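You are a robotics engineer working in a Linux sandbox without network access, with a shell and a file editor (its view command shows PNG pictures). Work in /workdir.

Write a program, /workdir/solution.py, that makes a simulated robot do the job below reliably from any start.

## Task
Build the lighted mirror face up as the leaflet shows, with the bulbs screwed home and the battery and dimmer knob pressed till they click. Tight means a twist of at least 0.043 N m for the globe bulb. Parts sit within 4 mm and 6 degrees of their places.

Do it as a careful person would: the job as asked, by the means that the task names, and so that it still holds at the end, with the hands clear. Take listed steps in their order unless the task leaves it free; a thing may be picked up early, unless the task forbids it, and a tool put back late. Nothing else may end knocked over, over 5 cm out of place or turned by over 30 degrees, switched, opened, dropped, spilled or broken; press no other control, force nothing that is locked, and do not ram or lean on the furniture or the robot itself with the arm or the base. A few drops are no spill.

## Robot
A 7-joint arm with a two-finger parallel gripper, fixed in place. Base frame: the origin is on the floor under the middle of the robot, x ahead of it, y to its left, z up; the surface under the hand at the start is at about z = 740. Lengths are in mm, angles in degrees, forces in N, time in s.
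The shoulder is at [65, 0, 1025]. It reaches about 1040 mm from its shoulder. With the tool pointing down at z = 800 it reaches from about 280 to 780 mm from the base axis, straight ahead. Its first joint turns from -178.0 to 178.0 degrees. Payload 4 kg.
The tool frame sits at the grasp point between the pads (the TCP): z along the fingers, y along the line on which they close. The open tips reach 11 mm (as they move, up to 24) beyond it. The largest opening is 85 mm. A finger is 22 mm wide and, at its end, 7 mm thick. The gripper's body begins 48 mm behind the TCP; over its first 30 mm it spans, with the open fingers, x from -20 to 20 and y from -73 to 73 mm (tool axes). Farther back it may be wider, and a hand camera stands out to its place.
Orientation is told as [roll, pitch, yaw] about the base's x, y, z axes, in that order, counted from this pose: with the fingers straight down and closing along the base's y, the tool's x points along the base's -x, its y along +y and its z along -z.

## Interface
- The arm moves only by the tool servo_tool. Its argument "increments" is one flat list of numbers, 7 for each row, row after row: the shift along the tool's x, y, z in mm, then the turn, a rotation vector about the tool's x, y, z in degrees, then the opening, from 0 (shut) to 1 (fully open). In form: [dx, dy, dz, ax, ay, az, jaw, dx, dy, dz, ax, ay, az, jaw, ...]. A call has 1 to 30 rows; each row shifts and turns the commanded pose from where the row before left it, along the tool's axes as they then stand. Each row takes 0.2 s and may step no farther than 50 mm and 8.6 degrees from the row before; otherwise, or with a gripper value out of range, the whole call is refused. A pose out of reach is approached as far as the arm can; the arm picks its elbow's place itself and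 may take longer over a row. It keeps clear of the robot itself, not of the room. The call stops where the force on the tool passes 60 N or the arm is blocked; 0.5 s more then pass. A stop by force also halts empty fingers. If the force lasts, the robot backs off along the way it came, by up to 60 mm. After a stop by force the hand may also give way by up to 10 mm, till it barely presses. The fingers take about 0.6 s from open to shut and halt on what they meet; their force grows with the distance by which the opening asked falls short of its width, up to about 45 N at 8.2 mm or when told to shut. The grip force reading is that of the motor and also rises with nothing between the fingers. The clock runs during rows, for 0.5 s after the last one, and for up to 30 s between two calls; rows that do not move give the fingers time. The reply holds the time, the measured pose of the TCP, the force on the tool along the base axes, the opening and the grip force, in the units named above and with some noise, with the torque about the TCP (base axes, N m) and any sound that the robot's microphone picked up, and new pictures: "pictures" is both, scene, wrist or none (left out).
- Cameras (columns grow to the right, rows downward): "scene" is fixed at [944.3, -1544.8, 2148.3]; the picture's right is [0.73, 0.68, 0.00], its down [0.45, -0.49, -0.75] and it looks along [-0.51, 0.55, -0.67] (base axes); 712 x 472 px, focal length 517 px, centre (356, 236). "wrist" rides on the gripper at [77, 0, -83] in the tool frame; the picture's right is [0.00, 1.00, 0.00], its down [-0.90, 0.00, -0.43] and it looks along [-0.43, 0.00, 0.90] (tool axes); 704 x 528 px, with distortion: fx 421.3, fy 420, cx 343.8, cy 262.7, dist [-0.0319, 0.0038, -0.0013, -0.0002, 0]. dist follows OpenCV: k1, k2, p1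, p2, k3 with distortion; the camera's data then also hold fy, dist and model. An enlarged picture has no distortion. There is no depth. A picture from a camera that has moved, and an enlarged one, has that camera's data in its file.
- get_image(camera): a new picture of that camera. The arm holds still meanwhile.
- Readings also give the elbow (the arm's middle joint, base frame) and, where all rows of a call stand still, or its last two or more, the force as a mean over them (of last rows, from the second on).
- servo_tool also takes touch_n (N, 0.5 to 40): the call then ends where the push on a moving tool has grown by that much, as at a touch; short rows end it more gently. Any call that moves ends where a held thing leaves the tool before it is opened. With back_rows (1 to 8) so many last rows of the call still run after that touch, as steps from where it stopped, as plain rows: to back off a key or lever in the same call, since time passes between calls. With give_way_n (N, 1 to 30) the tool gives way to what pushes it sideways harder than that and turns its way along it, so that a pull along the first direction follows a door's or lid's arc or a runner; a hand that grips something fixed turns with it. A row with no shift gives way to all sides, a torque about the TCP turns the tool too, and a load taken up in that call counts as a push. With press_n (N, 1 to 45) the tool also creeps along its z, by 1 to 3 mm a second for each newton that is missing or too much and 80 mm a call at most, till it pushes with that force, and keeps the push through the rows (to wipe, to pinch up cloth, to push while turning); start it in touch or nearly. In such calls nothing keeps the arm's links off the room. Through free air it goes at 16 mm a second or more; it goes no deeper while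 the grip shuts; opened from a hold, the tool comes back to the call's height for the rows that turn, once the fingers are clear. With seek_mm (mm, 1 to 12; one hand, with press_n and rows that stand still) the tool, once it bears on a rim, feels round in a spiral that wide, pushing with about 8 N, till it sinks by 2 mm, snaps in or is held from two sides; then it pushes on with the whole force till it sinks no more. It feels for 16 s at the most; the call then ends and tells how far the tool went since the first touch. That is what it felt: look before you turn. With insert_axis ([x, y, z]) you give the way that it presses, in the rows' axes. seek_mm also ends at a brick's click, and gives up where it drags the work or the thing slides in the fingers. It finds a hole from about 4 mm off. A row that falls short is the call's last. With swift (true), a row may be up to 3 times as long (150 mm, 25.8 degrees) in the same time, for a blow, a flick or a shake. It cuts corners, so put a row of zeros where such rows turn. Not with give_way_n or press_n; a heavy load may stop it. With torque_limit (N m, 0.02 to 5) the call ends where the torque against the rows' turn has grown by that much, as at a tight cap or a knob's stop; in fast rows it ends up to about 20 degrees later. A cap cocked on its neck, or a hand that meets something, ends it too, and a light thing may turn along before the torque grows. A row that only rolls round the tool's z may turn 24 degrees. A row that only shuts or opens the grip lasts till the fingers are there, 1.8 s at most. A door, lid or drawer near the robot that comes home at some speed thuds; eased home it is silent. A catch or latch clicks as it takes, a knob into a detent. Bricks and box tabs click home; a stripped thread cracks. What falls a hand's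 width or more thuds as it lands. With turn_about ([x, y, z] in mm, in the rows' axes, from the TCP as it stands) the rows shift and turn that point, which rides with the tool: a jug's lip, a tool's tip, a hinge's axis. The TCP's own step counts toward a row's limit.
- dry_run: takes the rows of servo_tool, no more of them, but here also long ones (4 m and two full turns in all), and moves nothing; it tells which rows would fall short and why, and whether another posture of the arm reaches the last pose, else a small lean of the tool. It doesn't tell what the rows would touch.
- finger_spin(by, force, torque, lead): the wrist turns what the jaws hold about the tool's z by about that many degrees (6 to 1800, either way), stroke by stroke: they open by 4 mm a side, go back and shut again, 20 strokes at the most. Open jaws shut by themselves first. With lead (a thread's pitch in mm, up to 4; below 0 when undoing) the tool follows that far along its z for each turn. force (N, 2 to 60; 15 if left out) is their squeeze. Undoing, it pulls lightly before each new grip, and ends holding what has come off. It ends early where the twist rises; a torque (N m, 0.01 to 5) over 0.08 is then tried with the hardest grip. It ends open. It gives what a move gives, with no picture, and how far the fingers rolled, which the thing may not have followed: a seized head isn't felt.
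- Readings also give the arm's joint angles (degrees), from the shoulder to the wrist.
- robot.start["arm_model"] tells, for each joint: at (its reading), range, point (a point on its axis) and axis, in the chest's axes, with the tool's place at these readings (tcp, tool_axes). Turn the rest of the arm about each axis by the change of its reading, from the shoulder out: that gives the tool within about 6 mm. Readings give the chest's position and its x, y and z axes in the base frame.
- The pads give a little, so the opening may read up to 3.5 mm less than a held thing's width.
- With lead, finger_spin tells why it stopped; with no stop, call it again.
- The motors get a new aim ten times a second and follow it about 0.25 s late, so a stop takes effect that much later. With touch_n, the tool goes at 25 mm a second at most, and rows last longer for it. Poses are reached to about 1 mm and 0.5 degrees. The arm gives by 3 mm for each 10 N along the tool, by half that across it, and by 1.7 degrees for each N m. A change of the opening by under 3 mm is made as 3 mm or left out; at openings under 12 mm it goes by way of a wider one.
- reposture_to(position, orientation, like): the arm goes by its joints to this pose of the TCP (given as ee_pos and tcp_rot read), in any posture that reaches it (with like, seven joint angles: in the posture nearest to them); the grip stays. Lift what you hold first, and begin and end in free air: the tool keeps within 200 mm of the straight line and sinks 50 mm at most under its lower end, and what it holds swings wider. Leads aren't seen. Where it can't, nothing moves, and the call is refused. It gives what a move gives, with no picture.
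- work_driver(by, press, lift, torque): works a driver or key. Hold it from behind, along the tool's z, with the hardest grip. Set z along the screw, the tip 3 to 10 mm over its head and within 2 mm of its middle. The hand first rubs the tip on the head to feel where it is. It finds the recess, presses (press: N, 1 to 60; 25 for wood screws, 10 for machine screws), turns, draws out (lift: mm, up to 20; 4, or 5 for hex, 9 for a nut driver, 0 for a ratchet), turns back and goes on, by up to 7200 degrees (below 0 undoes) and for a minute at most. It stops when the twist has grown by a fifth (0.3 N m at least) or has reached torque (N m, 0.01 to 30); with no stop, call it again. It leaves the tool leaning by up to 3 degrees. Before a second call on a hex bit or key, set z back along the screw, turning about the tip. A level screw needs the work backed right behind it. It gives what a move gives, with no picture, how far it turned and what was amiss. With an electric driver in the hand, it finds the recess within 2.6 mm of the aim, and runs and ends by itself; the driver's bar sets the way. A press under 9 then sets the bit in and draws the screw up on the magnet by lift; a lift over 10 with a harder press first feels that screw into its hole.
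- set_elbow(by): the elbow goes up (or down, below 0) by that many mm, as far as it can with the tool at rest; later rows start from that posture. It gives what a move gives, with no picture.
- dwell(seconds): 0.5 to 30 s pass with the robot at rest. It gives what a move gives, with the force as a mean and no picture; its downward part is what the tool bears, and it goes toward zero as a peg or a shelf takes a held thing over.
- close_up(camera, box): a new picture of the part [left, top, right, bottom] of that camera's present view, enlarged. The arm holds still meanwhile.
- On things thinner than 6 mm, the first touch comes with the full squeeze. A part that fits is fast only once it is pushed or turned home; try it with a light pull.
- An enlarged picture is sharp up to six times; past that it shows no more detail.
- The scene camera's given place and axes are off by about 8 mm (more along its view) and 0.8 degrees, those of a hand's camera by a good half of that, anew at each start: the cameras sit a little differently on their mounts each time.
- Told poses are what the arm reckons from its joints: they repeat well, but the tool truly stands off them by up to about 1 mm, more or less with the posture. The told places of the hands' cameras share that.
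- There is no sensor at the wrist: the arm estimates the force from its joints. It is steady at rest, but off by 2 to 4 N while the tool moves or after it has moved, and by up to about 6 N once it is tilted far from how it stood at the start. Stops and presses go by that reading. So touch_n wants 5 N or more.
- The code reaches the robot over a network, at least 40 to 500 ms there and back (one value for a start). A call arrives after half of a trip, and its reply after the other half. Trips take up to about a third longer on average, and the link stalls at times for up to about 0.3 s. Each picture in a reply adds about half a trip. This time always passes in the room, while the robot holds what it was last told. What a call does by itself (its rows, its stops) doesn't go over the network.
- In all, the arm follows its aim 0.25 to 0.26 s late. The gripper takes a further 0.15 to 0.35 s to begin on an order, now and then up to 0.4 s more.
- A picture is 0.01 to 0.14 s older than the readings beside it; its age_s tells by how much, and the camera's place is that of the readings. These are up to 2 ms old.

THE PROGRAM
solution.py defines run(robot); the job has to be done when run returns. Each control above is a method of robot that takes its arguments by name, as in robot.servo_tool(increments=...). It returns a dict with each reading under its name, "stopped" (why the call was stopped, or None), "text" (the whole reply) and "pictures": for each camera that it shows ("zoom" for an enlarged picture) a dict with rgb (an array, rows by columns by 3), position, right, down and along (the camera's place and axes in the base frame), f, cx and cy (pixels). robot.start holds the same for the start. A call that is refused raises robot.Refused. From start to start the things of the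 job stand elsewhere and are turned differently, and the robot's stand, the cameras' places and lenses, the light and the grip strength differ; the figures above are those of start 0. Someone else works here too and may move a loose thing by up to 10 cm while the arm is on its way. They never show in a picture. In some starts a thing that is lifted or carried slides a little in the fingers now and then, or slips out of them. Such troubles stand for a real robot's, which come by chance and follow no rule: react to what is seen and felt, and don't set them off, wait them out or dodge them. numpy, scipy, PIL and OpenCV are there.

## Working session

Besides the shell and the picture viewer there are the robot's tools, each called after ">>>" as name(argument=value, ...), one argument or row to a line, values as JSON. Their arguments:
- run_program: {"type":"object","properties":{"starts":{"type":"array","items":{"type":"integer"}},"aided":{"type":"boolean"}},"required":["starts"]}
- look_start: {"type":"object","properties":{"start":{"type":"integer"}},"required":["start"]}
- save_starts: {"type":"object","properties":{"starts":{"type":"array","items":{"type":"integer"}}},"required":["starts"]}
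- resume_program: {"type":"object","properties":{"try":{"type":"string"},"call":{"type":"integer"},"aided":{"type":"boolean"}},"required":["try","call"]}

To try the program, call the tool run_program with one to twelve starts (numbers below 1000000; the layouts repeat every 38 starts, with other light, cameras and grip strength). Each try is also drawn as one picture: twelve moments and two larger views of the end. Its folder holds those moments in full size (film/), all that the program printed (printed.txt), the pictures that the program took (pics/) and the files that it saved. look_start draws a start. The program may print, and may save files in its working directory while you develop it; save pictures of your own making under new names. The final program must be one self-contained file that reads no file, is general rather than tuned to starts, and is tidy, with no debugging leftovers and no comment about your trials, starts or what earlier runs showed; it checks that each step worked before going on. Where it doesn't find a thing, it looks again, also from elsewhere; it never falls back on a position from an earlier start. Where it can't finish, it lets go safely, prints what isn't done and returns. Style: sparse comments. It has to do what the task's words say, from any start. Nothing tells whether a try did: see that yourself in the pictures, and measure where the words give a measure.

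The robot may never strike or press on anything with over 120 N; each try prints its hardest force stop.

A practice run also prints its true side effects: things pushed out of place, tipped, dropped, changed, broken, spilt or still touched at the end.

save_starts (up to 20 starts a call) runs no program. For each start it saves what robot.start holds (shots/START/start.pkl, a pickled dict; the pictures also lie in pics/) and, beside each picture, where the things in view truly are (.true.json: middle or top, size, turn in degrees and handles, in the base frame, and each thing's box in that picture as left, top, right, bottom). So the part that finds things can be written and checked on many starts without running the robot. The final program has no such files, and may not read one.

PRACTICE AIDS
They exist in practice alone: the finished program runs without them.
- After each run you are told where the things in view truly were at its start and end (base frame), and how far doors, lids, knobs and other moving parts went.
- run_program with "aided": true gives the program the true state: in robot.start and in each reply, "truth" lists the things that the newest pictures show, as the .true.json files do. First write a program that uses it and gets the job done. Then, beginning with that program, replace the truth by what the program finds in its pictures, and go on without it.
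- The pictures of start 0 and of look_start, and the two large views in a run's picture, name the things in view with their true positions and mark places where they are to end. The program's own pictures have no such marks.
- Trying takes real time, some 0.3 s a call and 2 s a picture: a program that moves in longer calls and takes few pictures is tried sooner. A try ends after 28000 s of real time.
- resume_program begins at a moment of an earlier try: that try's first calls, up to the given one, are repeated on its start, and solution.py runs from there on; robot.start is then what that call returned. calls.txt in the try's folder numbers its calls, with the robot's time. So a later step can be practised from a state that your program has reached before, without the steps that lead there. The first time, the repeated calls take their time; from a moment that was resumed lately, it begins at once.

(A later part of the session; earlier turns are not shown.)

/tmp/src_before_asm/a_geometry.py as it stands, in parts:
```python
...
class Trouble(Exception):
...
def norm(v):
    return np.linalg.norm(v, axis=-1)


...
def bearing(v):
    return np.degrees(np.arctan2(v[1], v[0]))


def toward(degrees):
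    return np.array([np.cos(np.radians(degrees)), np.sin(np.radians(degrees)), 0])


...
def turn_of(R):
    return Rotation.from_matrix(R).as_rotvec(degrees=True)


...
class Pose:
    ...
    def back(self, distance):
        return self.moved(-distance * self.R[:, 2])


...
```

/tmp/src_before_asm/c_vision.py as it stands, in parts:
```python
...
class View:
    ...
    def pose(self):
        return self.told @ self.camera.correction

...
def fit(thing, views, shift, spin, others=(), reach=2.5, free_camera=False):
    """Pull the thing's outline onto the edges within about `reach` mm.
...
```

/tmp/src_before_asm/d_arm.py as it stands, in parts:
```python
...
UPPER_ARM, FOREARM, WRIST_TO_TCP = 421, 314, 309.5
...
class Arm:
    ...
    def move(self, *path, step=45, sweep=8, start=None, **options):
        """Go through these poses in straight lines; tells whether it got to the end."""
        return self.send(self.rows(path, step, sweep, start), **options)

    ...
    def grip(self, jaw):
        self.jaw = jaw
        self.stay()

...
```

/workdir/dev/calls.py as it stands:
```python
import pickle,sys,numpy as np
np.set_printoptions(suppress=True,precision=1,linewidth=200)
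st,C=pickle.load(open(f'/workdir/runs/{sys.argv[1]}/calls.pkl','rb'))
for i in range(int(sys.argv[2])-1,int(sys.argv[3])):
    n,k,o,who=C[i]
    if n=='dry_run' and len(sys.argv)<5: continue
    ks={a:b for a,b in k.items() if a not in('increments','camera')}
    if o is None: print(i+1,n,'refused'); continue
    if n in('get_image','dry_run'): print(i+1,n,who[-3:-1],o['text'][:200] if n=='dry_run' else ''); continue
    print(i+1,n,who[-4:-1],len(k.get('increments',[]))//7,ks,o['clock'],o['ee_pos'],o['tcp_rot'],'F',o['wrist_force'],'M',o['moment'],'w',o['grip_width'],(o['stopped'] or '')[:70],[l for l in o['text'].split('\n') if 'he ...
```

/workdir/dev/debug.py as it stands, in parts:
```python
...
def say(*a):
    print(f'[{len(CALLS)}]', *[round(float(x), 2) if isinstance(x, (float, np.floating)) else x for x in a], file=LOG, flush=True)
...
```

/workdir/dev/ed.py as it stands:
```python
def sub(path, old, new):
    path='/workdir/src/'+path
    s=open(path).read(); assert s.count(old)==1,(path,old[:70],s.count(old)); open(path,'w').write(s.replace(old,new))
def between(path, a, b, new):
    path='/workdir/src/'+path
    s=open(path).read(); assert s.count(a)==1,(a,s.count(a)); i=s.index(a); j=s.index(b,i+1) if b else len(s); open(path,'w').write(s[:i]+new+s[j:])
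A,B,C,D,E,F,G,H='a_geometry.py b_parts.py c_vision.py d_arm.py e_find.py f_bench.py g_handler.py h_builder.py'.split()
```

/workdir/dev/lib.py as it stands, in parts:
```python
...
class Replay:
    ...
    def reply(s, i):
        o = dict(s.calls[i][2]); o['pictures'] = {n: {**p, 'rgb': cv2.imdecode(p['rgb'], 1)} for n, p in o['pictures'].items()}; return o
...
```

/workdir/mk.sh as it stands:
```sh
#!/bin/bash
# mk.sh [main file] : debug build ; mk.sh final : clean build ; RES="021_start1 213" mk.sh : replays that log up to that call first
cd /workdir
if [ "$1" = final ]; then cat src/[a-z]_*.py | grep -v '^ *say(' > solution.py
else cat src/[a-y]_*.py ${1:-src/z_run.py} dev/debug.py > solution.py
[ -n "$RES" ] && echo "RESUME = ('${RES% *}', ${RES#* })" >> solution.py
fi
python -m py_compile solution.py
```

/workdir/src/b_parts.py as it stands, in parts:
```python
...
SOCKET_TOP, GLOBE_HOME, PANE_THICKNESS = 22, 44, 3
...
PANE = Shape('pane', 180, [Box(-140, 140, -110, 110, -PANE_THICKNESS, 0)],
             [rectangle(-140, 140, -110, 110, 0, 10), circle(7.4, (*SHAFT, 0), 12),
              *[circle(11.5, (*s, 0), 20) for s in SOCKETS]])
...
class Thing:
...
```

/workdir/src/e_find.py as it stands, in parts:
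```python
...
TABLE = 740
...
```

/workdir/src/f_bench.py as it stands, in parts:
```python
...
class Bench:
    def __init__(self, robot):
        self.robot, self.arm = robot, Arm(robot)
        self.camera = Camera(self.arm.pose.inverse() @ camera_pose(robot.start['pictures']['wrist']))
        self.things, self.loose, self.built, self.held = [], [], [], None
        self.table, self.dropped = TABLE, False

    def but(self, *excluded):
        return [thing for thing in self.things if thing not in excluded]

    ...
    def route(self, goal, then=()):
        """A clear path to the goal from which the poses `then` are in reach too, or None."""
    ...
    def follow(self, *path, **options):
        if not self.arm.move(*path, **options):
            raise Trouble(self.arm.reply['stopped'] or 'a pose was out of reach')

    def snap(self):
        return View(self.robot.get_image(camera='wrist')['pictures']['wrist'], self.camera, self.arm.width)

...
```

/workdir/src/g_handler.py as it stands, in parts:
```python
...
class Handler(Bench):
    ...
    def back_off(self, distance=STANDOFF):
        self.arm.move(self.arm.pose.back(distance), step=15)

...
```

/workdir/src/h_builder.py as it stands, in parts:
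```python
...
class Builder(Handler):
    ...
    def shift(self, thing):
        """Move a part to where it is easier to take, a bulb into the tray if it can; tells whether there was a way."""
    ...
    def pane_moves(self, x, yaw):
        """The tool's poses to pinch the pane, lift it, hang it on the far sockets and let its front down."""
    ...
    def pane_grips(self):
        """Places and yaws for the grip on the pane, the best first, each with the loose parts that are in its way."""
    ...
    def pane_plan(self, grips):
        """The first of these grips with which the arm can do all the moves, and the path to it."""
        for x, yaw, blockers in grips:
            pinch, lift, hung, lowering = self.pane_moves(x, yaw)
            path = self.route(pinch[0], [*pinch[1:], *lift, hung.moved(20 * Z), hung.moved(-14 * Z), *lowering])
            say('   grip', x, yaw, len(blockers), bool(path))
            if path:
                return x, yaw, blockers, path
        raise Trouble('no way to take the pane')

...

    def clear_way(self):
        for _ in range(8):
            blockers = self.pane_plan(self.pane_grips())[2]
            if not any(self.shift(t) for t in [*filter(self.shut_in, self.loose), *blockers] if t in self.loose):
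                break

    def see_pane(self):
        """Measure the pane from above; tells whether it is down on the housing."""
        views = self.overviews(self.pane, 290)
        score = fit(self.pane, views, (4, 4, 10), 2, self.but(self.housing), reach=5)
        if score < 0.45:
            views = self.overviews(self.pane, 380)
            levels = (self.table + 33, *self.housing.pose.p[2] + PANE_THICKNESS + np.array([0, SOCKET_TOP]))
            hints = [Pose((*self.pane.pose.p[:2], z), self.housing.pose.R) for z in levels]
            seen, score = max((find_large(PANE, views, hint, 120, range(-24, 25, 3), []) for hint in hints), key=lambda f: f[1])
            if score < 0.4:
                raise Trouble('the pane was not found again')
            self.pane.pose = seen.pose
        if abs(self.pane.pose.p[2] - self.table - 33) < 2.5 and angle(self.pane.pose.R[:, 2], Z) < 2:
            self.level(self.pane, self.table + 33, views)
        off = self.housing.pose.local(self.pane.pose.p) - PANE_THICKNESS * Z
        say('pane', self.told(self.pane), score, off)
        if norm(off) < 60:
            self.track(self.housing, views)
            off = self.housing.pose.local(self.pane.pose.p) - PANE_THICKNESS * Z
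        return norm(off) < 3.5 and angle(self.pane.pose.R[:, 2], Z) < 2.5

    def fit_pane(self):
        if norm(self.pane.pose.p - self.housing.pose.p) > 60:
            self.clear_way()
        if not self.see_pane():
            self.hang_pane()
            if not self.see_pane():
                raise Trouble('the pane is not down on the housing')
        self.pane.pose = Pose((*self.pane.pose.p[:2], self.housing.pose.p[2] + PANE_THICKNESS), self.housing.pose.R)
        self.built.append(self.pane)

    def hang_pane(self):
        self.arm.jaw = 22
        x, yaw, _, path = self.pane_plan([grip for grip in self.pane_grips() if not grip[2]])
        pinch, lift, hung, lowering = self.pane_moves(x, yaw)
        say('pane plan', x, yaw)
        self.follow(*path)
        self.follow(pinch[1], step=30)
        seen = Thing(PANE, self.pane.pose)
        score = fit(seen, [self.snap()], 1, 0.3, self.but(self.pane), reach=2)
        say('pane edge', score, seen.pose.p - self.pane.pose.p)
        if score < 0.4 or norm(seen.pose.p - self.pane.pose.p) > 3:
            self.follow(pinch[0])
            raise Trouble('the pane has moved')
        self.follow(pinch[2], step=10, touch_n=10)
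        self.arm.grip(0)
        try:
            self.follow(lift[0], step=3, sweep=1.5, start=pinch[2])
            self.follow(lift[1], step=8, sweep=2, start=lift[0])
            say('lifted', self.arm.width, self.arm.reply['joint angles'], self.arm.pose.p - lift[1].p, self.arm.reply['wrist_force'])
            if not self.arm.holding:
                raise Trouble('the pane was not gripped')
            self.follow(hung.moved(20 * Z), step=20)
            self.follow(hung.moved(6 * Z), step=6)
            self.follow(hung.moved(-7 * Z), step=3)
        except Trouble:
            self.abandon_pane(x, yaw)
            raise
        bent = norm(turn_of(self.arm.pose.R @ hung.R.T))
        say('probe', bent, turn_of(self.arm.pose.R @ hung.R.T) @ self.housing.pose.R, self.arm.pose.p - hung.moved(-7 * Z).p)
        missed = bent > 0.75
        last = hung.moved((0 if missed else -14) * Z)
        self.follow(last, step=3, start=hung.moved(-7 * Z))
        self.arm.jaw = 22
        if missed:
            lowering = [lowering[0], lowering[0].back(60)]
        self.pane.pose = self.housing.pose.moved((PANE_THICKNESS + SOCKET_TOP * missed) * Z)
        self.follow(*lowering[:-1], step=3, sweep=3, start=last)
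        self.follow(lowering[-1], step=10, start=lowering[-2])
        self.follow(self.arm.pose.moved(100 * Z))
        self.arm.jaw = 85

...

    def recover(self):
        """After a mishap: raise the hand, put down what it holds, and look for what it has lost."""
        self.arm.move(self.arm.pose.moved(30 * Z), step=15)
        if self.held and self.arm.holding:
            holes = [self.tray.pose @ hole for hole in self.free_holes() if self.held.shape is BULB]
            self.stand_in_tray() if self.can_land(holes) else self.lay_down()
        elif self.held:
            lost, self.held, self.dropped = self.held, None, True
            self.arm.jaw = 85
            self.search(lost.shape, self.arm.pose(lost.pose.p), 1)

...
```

```bash
cd /workdir; for s in 22 32 31 24; do echo == $s; sed -n '/===== the battery/,$p' runs/033_start$s/log.txt | grep -v "grip .* False" | cut -c1-200; grep -c "grip .* False" runs/033_start$s/log.txt; done
```

```text
== 22
[39] ===== the battery 47.5
[42] pick battery@[ -40 -149   14] t0/0 err[ 0.8 -0.1 -0.5] yaw0.1 0.93 moved [-0.6   0.3  -0.79] lean 0.0 jaw 60 roll -17.73 ease 42.5
[45] gripped 44.8 [ 0.91  0.   17.7 ]
[49] in hand battery@[-54  11 121] t0/1 err[ 1.  -0.1 -0.4] yaw-0.0 [0.89 0.82] change [-0.8  -0.12 -0.9 ] [0.11 0.28 0.14]
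[49] track housing 0.74 [-0.05 -0.24 -0.01]
[49]    firm 0.74 [-0.    0.   -0.01] housing@[ 0  0 46] t0/0 err[ 0.9 -0.2  9. ] -45.0
[51] in hand battery@[ 1  9 82] t0/0 err[1.1 0.2 0.1] yaw0.1 [0.92 0.84] change [ 0.14  0.01 -0.12] [-0.23 -0.09  0.1 ]
[51] track housing 0.59 [-0.03 -0.02 -0.01]
[51]    firm 0.59 [-0.   -0.   -0.01] housing@[ 0  0 46] t0/0 err[ 0.9 -0.3  8.9] -44.99
[53] entry [ 0.29 -0.11  0.18]
[54] lowered [0.09 0.49 4.88] True [-1.1, -1.7, -1.2]
[55] STOPPED stopped in row 10: it sank and bears again, or is held from two sides; the commanded pose is now the measured one
[55] SOUGHT [-0.91  0.79 -6.42] stopped in row 10: it sank and bears again, or is held from two sides; the commanded pose is now the measured one
[56]    pushed 7.58 [0. 0. 4.] [-2.8 -3.4  9.3] [ 0.07 -0.07 -0.  ]
[57]    pushed 6.98 [0.54 0.31 7.4 ] [-1.6 -3.6 13.4] [ 0.14 -0.14 -0.  ]
[58]    pushed 6.48 [ 0.83  0.94 10.9 ] [-2.9 -3.  18.9] [ 0.35 -0.21 -0.  ]
[59] HEARD ['heard: snap']
[59]    pushed 2.38 [ 1.38  1.4  10.8 ] [-1.4 -2.  20.8] [ 0.21 -0.21 -0.  ]
[60]    eased 2.38 [0.5, -0.7, -2.0]
[63] in seat battery@[ 0 10 36] t0/0 err[1.2 0.4 0. ] yaw-0.6 0.85 0.85 [-0.18  0.6   0.07]
[63] ===== the pane 108.9
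[64]    grip -60 30 0 True
[70] pane pane@[-295  -26   33] t0/0 err[ 0.2 -0.4  0.5] yaw-0.0 0.79 [-295.27  -25.25  -15.61]
[71]    grip -60 30 0 True
[71] pane plan -60 30
[75] pane edge 0.77 [-0.36  0.55  0.24]
[79] lifted 2.9 [108.2, 65.2, -27.9, 79.5, 82.1, 106.4, 130.6] [-1.2   0.17  0.73] [-2.1, -1.0, -2.8]
[81] REACH ["out of reach, approached as far as the arm can: row 3 (row 3: the arm would meet the robot's body; short by 5.0 mm and 0.0 degrees)"]
[84] REACH ["out of reach, approached as far as the arm can: row 1 (row 1: the arm would meet the robot's body; short by 12.0 mm and 0.0 degrees)"]
[84] TROUBLE fit_pane a pose was out of reach
[102] TROUBLE fit_pane the pane was not found again
[115] TROUBLE fit_pane the pane was not found again
[128] TROUBLE fit_pane the pane was not found again
[141] TROUBLE fit_pane the pane was not found again
[154] TROUBLE fit_pane the pane was not found again
[167] TROUBLE fit_pane the pane was not found again
[180] TROUBLE fit_pane the pane was not found again
[181] real time 432.74 cpu 107.43
0
== 32
[36] ===== the battery 45.7
[39] pick battery@[  56 -179   15] t1/0 err[ 0.1 -1.   1. ] yaw-0.3 0.94 moved [0.21 0.2  0.59] lean 0.0 jaw 60 roll -77.05 ease 36.83
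[42] gripped 44.9 [ 0.34  0.   17.71]
[46] in hand battery@[ 58  10 118] t0/0 err[ 1.2 -0.6  0.2] yaw-0.6 [0.9  0.82] change [-0.95 -0.17  0.74] [-0.13  0.22 -0.1 ]
[46] track housing 0.85 [ 0.3   0.36 -0.  ]
[46]    firm 0.85 [-0. -0. -0.] housing@[ 0  0 46] t0/0 err[ 0.3 -0.6  9. ] -45.11
[48] in hand battery@[ 0 10 82] t0/0 err[ 1.1 -0.7 -0.2] yaw0.4 [0.92 0.84] change [-0.05 -0.    0.03] [-0.03 -0.09  0.09]
[48] track housing 0.61 [-0.07  0.04 -0.01]
[48]    firm 0.61 [-0.   -0.   -0.01] housing@[ 0  0 46] t0/0 err[ 0.2 -0.5  9. ] -45.1
[50] entry [-0.32 -1.13  0.27]
[51] lowered [0.78 0.37 0.57] False [0.3, 0.0, 2.1]
[52]    pushed 12.97 [-0.2  0.1  2.4] [-0.3 -1.9  8.4] [0.07 0.07 0.1 ]
[53]    pushed 12.17 [0.04 0.23 5.6 ] [-0.8 -3.7 12.8] [0.07 0.07 0.1 ]
[54]    pushed 8.07 [-0.27  0.57  5.5 ] [-0.8 -2.1 12. ] [ 0.21 -0.07 -0.  ]
[55]    pushed 7.17 [0.33 0.92 8.6 ] [-1.2 -3.7 17.2] [ 0.21 -0.07 -0.  ]
[56]    pushed 6.47 [ 0.17  1.37 11.9 ] [-3.1 -5.  23.5] [ 0.35 -0.07  0.1 ]
[57] HEARD ['heard: snap']
[57]    pushed 1.67 [ 0.54  2.07 11.1 ] [-0.6 -1.9 19.2] [ 0.42 -0.14  0.1 ]
[58]    pushed 1.57 [ 0.62  2.4  15.  ] [-1.9 -4.3 25.2] [ 0.42 -0.14  0.1 ]
[59]    eased 1.47 [0.5, 0.2, 1.1]
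[62] in seat battery@[-1 11 37] t1/0 err[ 0.5 -0.5  1.2] yaw-0.8 0.79 0.79 [-0.52  0.91  1.22]
[62] ===== the pane 108.3
[375]    grip 75 30 1 True
[375] shift knob@[-227 -160   14] t0
[380]    level knob [-13.93 518.25 754.19] 0.6 57.45 57.22 146
[380] inspected knob@[-227 -159   14] t0/0 err[ 0.1 -0.8  0.1]
[383] pick knob@[-227 -159   14] t0/0 err[-0.  -0.4 -0.1] 0.77 moved [-0.08  0.32 -0.19] lean 0.0 jaw 41 roll -53.18 ease 71.66
[386] gripped 25.5 [-0.15  0.   19.47]
[390] in hand knob@[ 341 -116   82] t1/1 err[ 0.5 -1.5  0.5] [0.8  0.72] change [ 0.86 -0.22 -0.96] [0.01 0.25 0.  ]
[399]    level knob [434.12  94.16 754.21] 1.03 68.66 68.77 135
[399] inspected knob@[ 390 -141   14] t0/0 err[ 0.2 -0.8  0.2]
[684]    grip 30 25 0 True
[690] pane pane@[-295  -26   33] t0/0 err[-0.3 -1.2  0.5] yaw-0.0 0.8 [-294.75  -26.07  -15.8 ]
[691]    grip -30 15 0 True
[691] pane plan -30 15
[695] pane edge 0.74 [-0.55  0.45 -0.67]
[699] lifted 2.7 [108.0, 70.5, -40.3, 69.5, 100.4, 106.0, 139.7] [1.03 0.3  0.72] [0.3, -2.9, -0.9]
[702] probe 0.37 [ 0.22 -0.25  0.17] [ 0.43 -0.27  0.2 ]
[713] pane pane@[-1  1 49] t0/0 err[ 0.1 -0.5  0.1] yaw-0.3 0.55 [-0.8   0.67 -0.36]
[713] track housing 0.65 [-0.31 -0.26 -0.  ]
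[713]    firm 0.65 [ 0. -0. -0.] housing@[ 0  0 46] t0/0 err[-0.1 -0.8  9. ] -45.09
[714] real time 928.89 cpu 45.23
87
== 31
[61] ===== the battery 88.9
[64] pick battery@[  52 -150   15] t1/0 err[-0.3 -0.7  0.8] yaw-0.4 0.91 moved [-0.01  0.45  0.38] lean 0.0 jaw 60 roll -70.75 ease 42.43
[67] gripped 45.2 [ 0.36  0.   17.4 ]
[71] in hand battery@[ 56  11 119] t0/0 err[ 0.9 -0.8 -0.7] yaw0.3 [0.92 0.84] change [-0.83 -0.16  1.24] [-0.63  0.04  0.09]
[71] track housing 0.83 [ 0.5   0.11 -0.  ]
[71]    firm 0.83 [-0. -0. -0.] housing@[ 0  0 46] t0/0 err[ 0.6 -1.1  9. ] -45.06
[73] in hand battery@[ 0 11 82] t0/1 err[ 0.8 -0.8  0. ] yaw0.2 [0.9  0.83] change [-0.03  0.03  0.03] [-0.18 -0.07  0.07]
[73] track housing 0.59 [ 0.01  0.02 -0.01]
[73]    firm 0.59 [-0.   -0.01 -0.01] housing@[ 0  0 46] t0/0 err[ 0.6 -1.   9. ] -45.06
[75] entry [ 0.32  0.68 -0.83]
[76] lowered [0.62 0.08 0.17] False [2.6, -1.4, 0.7]
[77]    pushed 12.87 [0.1 0.1 2.7] [ 3.1 -1.5  4.2] [ 0.14 -0.14 -0.  ]
[78]    pushed 7.87 [-0.37  0.28  1.7 ] [ 3.3 -1.2  2.2] [ 0.  -0.  -0.1]
[79]    pushed 7.57 [-0.77  0.32  5.4 ] [ 1.6 -2.   9.1] [ 0.14 -0.14 -0.1 ]
[80]    pushed 6.77 [-0.96  0.66  8.6 ] [ 0.6 -3.4 14.2] [ 0.14 -0.14 -0.1 ]
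[81]    pushed 6.07 [-0.93  1.17 11.9 ] [-1.3 -4.5 21.2] [-0.   -0.42 -0.2 ]
[82] HEARD ['heard: snap']
[82]    pushed 1.67 [-0.58  1.61 11.5 ] [-0.6 -1.7 18.7] [ 0.14 -0.42 -0.2 ]
[83]    pushed 1.47 [-0.5   1.82 15.3 ] [-0.6 -4.  26.1] [ 0.21 -0.5  -0.1 ]
[84]    eased 1.37 [1.9, -0.6, 0.6]
[87] in seat battery@[ 0 11 37] t0/0 err[-0.1  0.1  1.2] yaw0.1 0.79 0.79 [-0.64  0.92  1.29]
[87] ===== the pane 155.0
[271]    grip 30 30 0 True
[271] shift bulb@[195 133  19] t67/68 err[-0.4 -1.7  0.1]
[276] inspected bulb@[195 133  19] t68/68 err[-0.3 -1.6 -0.2]
[279] pick bulb@[195 134  20] t67/68 err[ 0.1 -1.4  0.8] 0.85 moved [0.4  0.18 1.16] lean 68.0 jaw 52.6 roll -32.05 ease 80.33
[282] gripped 37.2 [ 0.7   0.   16.93]
[286] in hand bulb@[357 -34  95] t65/68 err[-0.3 -0.8 -1.1] [0.83 0.77] change [-0.94 -0.05  1.96] [ 1.91 -3.39 -0.02]
[295] inspected bulb@[392 -79  25] t70/68 err[-0.7 -0.8  0.2]
[320]    grip -30 20 0 True
[326] pane pane@[-295  -25   33] t0/0 err[ 0.3 -1.2  0.5] yaw-0.0 0.76 [-294.91  -25.39  -15.92]
[349]    grip -45 20 0 True
[349] pane plan -45 20
[353] pane edge 0.79 [-0.88  0.85 -0.11]
[357] lifted 2.9 [107.7, 69.5, -37.8, 71.4, 95.2, 107.8, 137.7] [ 1.06 -0.45  0.16] [0.5, 3.2, -0.9]
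[360] probe 0.15 [-0.04  0.07 -0.13] [0.34 0.31 0.45]
[371] pane pane@[-1  1 48] t0/0 err[ 0.4 -0.6 -0. ] yaw-0.2 0.51 [-1.18  0.82 -0.49]
[371] track housing 0.6 [-0.23 -0.03 -0.  ]
[371]    firm 0.6 [ 0.01  0.   -0.  ] housing@[ 0  0 46] t0/0 err[ 0.4 -1.1  9. ] -45.04
[372] real time 489.67 cpu 47.8
35
== 24
[45] ===== the battery 52.3
[48] pick battery@[  -6 -155   14] t0/0 err[ 0.2 -0.6 -0. ] yaw-0.2 0.94 moved [-0.1  -0.44 -0.31] lean 0.0 jaw 60 roll 5.92 ease 65.88
[51] gripped 44.7 [ 0.33  0.   18.04]
[55] in hand battery@[ 56  11 119] t0/0 err[ 0.1 -0.6  0.1] yaw0.4 [0.92 0.84] change [ 0.02  0.17 -0.46] [ 0.13 -0.14  0.26]
[55] track housing 0.83 [ 0.43 -0.05 -0.  ]
[55]    firm 0.83 [ 0. -0. -0.] housing@[ 0  0 46] t0/0 err[-0.3 -0.3  9. ] -45.76
[57] in hand battery@[ 2 11 83] t0/0 err[ 0.5 -0.4 -0.7] yaw0.1 [0.9  0.83] change [-0.1   0.    0.12] [ 0.2  -0.05 -0.15]
[57] track housing 0.61 [-0.03  0.16 -0.01]
[57]    firm 0.6 [ 0.   -0.   -0.01] housing@[ 0  0 46] t0/0 err[-0.3 -0.1  9. ] -45.76
[59] entry [ 0.37 -0.26 -0.16]
[60] lowered [ 0.67 -0.16  0.14] False [-0.1, 0.3, 0.4]
[61]    pushed 13.04 [-0.1  0.1  2.9] [-0.2 -1.5  4.1] [ 0.07  0.07 -0.  ]
[62]    pushed 12.44 [-0.08  0.08  6.3 ] [-0.9 -1.9  7.2] [ 0.14 -0.    0.  ]
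[63]    pushed 7.44 [-0.07  0.61  5.3 ] [-0.9 -1.9  6. ] [ 0.14 -0.14  0.  ]
[64]    pushed 7.44 [0.04 0.84 9.3 ] [-2.4 -4.2 11.4] [ 0.28 -0.14  0.  ]
[65]    pushed 7.14 [ 0.33  1.44 13.  ] [-3.  -5.9 14.7] [ 0.35 -0.07  0.  ]
[66]    pushed 6.64 [ 0.89  1.85 16.5 ] [-2.8 -5.7 19.4] [ 0.63 -0.22  0.  ]
[67]    pushed 5.94 [ 1.02  2.53 19.8 ] [-1.5 -4.6 22.3] [ 0.92 -0.36 -0.  ]
[68] HEARD ['heard: snap']
[68]    pushed 1.54 [ 1.6   3.28 19.4 ] [ 0.6 -3.4 21.3] [ 0.63 -0.22  0.  ]
[69]    eased 1.54 [-0.2, -2.0, 0.1]
[72] in seat battery@[ 0 11 36] t1/0 err[ 0.1 -0.3  0.3] yaw0.5 0.77 0.77 [-0.4   0.76  0.34]
[72] ===== the pane 117.4
[73]    grip -30 15 0 True
[73] shift bulb@[157 -53  25] t70/68 err[-0.4 -0.   0.2]
[78] inspected bulb@[157 -53  26] t65/68 err[-0.7 -0.1  0.2]
[81] pick bulb@[157 -54  24] t69/68 err[-0.7 -0.4 -0.7] 0.93 moved [-0.31 -0.31 -1.37] lean 68.0 jaw 45.6 roll -36.53 ease 55.91
[84] gripped 37.2 [ 0.72  0.   16.76]
[88] in hand bulb@[ 139 -166   97] t66/66 err[-2.1  0.2 -1.5] [0.87 0.79] change [-1.8   0.62  1.24] [-0.68 -2.1   0.01]
[97] inspected bulb@[ 194 -139   25] t66/68 err[-0.1  0.1 -0.2]
[99]    grip -30 15 0 True
[105] pane pane@[-295  -26   33] t0/0 err[-0.8 -0.1  0.5] yaw0.3 0.78 [-294.94  -26.13  -15.84]
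[107]    grip -30 15 0 True
[107] pane plan -30 15
[111] pane edge 0.8 [-0.64  0.31  0.03]
[115] lifted 2.7 [104.4, 76.5, -16.7, 39.9, 91.9, 80.2, 162.1] [ 1.62 -0.03 -0.03] [1.4, -0.6, -5.5]
[118] probe 0.39 [-0.2   0.26  0.21] [ 0.53 -0.17  0.06]
[129] pane pane@[-1  1 49] t0/0 err[-0.2  0.3  0.3] yaw0.2 0.56 [-0.99  1.04 -0.13]
[129] track housing 0.7 [0.03 0.14 0.  ]
[129]    firm 0.7 [ 0. -0.  0.] housing@[ 0  0 46] t0/0 err[-0.2  0.   9. ] -45.73
[130] real time 272.96 cpu 45.97
0
```

View /workdir/runs/033_start22/film.png

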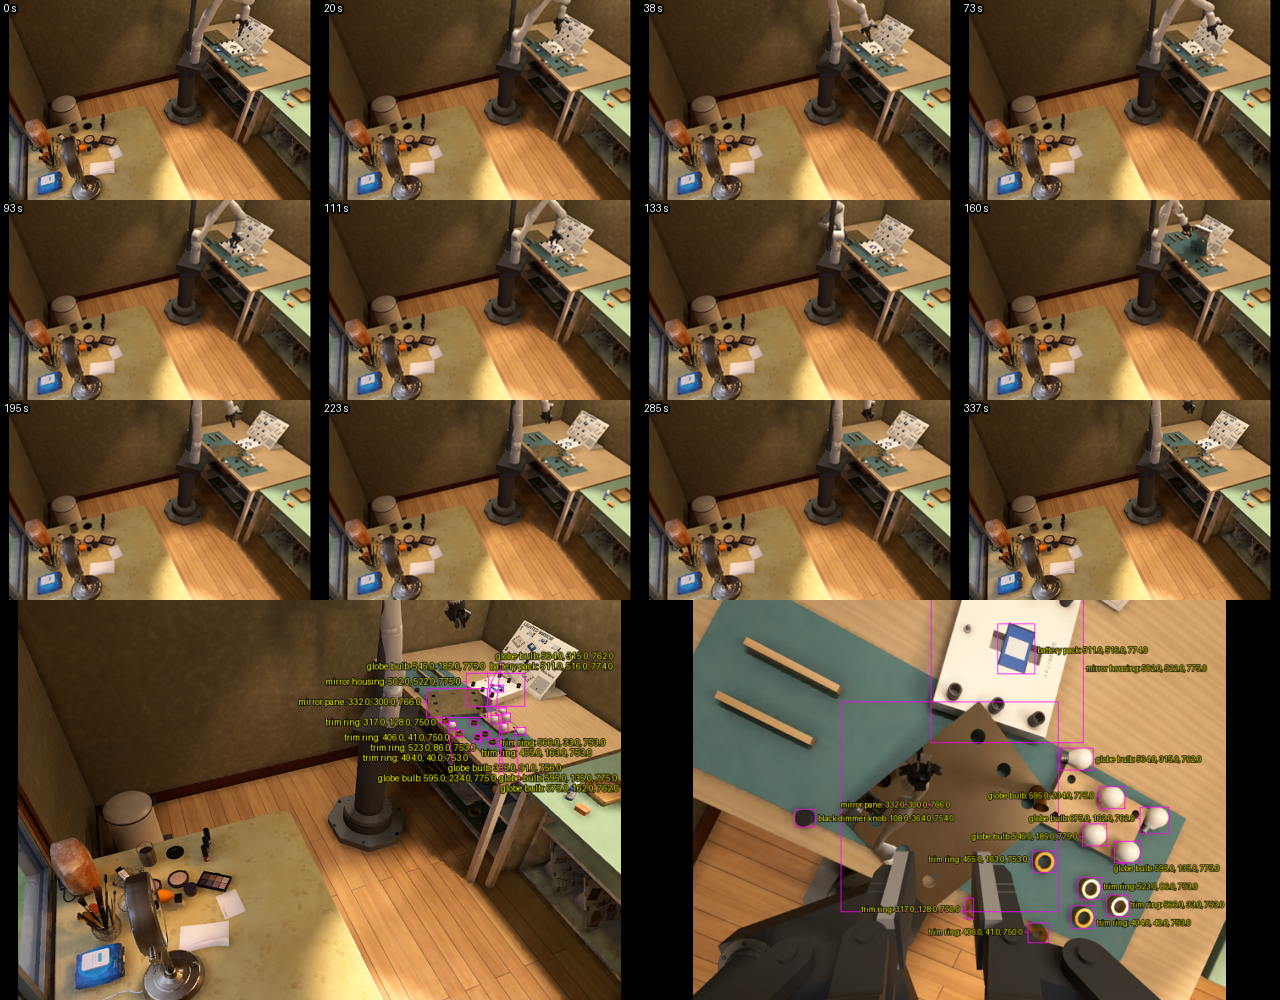

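```bash
cd /workdir; python - <<'E'
exec(open('/workdir/dev/ed.py').read())
sub(H,"""            path = self.route(pinch[0], [*pinch[1:], *lift, hung.moved(20 * Z), hung.moved(-14 * Z), *lowering])
""","""            margin = -15 * toward(bearing(hung.back(WRIST_TO_TCP).p))
            path = (x, yaw) not in self.failed_grips and self.route(
                pinch[0], [*pinch[1:], *lift, hung.moved(20 * Z + margin), hung.moved(-14 * Z + margin), *lowering])
""")
between(H,"    def clear_way(self):","    def see_pane(",'''    def clear_way(self):
        """Move the parts that the pane would shut in or the hand would meet; tells whether any was moved."""
        parts = dict.fromkeys([*filter(self.shut_in, self.loose), *self.pane_plan(self.pane_grips())[2]])
        return any([self.shift(part) for part in parts if part in self.loose])

''')
between(H,"    def fit_pane(self):","        self.pane.pose = Pose((*self.pane.pose.p[:2], self.housing",'''    def fit_pane(self):
        for _ in range(6):
            seated = self.see_pane()
            if seated or not self.clear_way():
                break
        if not seated:
            self.hang_pane()
            if not self.see_pane():
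                raise Trouble('the pane is not down on the housing')
''')
between(H,"    def hang_pane(self):","    def recover(self):",'''    def hang_pane(self):
        self.arm.jaw = 22
        x, yaw, _, path = self.pane_plan([grip for grip in self.pane_grips() if not grip[2]])
        pinch, lift, hung, lowering = self.pane_moves(x, yaw)
        say('pane plan', x, yaw)
        self.failed_grips.add((x, yaw))
        self.follow(*path)
        self.pinch_pane(*pinch)
        self.carry_pane([pinch[2], *lift, hung.moved(20 * Z), hung.moved(6 * Z), hung.moved(-7 * Z)])
        self.failed_grips.remove((x, yaw))
        bent = norm(turn_of(self.arm.pose.R @ hung.R.T))
        say('probe', bent, turn_of(self.arm.pose.R @ hung.R.T) @ self.housing.pose.R, self.arm.pose.p - hung.moved(-7 * Z).p)
        missed = bent > 0.75
        last = hung.moved((0 if missed else -14) * Z)
        self.arm.move(last, step=3, start=hung.moved(-7 * Z))
        self.arm.jaw = 22
        self.pane.pose = self.housing.pose.moved((PANE_THICKNESS + SOCKET_TOP * missed) * Z)
        if missed:
            lowering = [lowering[0], lowering[0].back(60)]
        self.arm.move(*lowering[:-1], step=3, sweep=3)
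        self.follow(lowering[-1], step=10)
        self.follow(self.arm.pose.moved(100 * Z))
        self.arm.jaw = 85

    def pinch_pane(self, high, before, pinch):
        self.follow(before, step=30)
        seen = Thing(PANE, self.pane.pose)
        score = fit(seen, [self.snap()], 1, 0.3, self.but(self.pane), reach=2)
        say('pane edge', score, seen.pose.p - self.pane.pose.p)
        if score < 0.4 or norm(seen.pose.p - self.pane.pose.p) > 3 or not self.arm.move(pinch, step=10, touch_n=10):
            self.follow(before, high, step=15)
            raise Trouble('the pane could not be taken where it was seen')
        self.arm.grip(0)

    def carry_pane(self, poses):
        """Take the pinched pane through these poses, or else back the way it came."""
        for i, step in enumerate((3, 8, 20, 6, 3)):
            moved = self.arm.move(poses[i + 1], step=step, sweep=1.5, start=poses[i])
            say('carried', moved, self.arm.width, self.arm.reply['joint angles'], self.arm.pose.p - poses[i + 1].p, self.arm.reply['wrist_force'])
            if not self.arm.holding:
                self.pane.pose = Pose(self.pane.pose.p + (self.arm.pose.p - poses[0].p) * (1, 1, 0), self.pane.pose.R)
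            elif moved:
                continue
            else:
                self.arm.move(*poses[i::-1], step=5, sweep=1.5)
            self.arm.grip(22)
            self.back_off(60)
            raise Trouble('the pane could not be carried to the housing')

''')
sub(F,"        self.table, self.dropped = TABLE, False\n","        self.table, self.dropped, self.failed_grips = TABLE, False, set()\n")
E
python dev/calls.py 033_start22 76 86 j | cut -c1-250
```

```text
76 servo_tool ['hang_pane', 'follow', 'move'] 5 {'touch_n': 10} 131.4 [21.1, 523.1, 778.6] [-63.6, 14.6, 108.6] F [-0.4, -1.1, 1.0] M [0.21, 0.27, 0.48] w 22.0  [] [107.5, 74.1, -30.9, 77.5, 79.6, 99.9, 129.0]
77 servo_tool ['hang_pane', 'grip', 'stay'] 1 {} 132.8 [21.4, 523.6, 782.8] [-65.3, 13.5, 107.9] F [-1.4, -2.9, 5.2] M [1.13, -0.59, 0.17] w 14.8  [] [108.2, 74.3, -30.2, 77.2, 79.9, 100.7, 127.7]
78 servo_tool ['hang_pane', 'follow', 'move'] 16 {} 136.8 [24.7, 526.9, 823.4] [-73.4, 9.4, 106.5] F [-0.8, 0.3, -2.3] M [0.64, -0.16, 0.03] w 3.2  [] [108.2, 74.6, -32.6, 78.1, 85.0, 109.1, 123.2]
79 servo_tool ['hang_pane', 'follow', 'move'] 10 {} 139.7 [42.1, 544.8, 896.8] [-73.8, 9.3, 106.5] F [-2.1, -1.0, -2.8] M [0.46, 0.29, 0.29] w 2.9  [] [108.2, 65.2, -27.9, 79.5, 82.1, 106.4, 130.6]
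80 servo_tool ['hang_pane', 'follow', 'move'] 15 {} 143.5 [246.0, 331.1, 854.6] [-82.7, 4.2, 105.2] F [-1.1, 0.8, -2.0] M [0.32, 0.62, 0.19] w 2.9  [] [103.7, 68.5, -11.8, 133.1, 85.4, 92.3, 72.4]
81 servo_tool ['hang_pane', 'follow', 'move'] 3 {} 144.9 [246.3, 330.9, 845.2] [-83.3, 4.0, 105.1] F [-0.5, -0.4, -2.4] M [0.38, 0.44, 0.5] w 2.9  [] [104.0, 70.6, -11.4, 132.1, 85.6, 92.5, 71.1]
82 servo_tool ['hang_pane', 'abandon_pane', 'move'] 23 {'touch_n': 8} 147.9 [246.3, 330.5, 812.3] [-83.8, 3.7, 105.0] F [-4.5, -1.8, -1.6] M [0.64, 0.0, 0.04] w 3.2 stopped in row 11: the force on the tool changed by as much as was ask [] [104.4, 76.
83 servo_tool ['abandon_pane', 'grip', 'stay'] 1 {} 149.3 [247.3, 330.7, 812.0] [-83.0, 4.1, 105.1] F [-1.2, -1.7, -0.9] M [0.53, 0.26, 0.61] w 22.0  [] [104.0, 75.9, -10.6, 129.3, 86.8, 92.2, 68.8]
84 servo_tool ['abandon_pane', 'back_off', 'move'] 5 {} 150.3 [247.1, 330.8, 812.2] [-83.0, 4.1, 105.1] F [-1.2, -1.7, -1.0] M [0.54, 0.25, 0.61] w 22.0  [] [104.0, 75.8, -10.6, 129.3, 86.8, 92.2, 68.8]
85 servo_tool ['persist', 'recover', 'move'] 3 {} 151.7 [247.5, 331.3, 841.5] [-82.9, 4.1, 105.1] F [-1.3, -0.9, -2.8] M [0.6, 0.05, 0.31] w 22.0  [] [103.6, 70.9, -11.5, 132.0, 86.0, 92.4, 71.0]
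86 dry_run ['look', 'route'] would fall short: row 1, 2, 3, 4, 5, 6, 7 (row 1: the arm would meet the robot's body; short by 13.0 mm and 22.0 degrees; another posture of the arm reaches the last pose)
```

```bash
cd /workdir; python - <<'E'
exec(open('/workdir/dev/ed.py').read())
between(H,"        last = hung.moved((0 if missed","        self.follow(self.arm.pose.moved(100 * Z))","""        last = hung.moved((0 if missed else -14) * Z)
        if self.arm.move(last, step=3, start=hung.moved(-7 * Z)):
            self.arm.jaw = 22
            self.arm.move(*lowering[:1 if missed else -1], step=3, sweep=3, start=last)
        self.pane.pose = self.housing.pose.moved((PANE_THICKNESS + SOCKET_TOP * missed) * Z)
        self.arm.grip(22)
        self.arm.move(self.arm.pose.back(50), step=10)
""")
E
./mk.sh; cp solution.py /tmp/sol_v3.py
```

```text
(no output)
```

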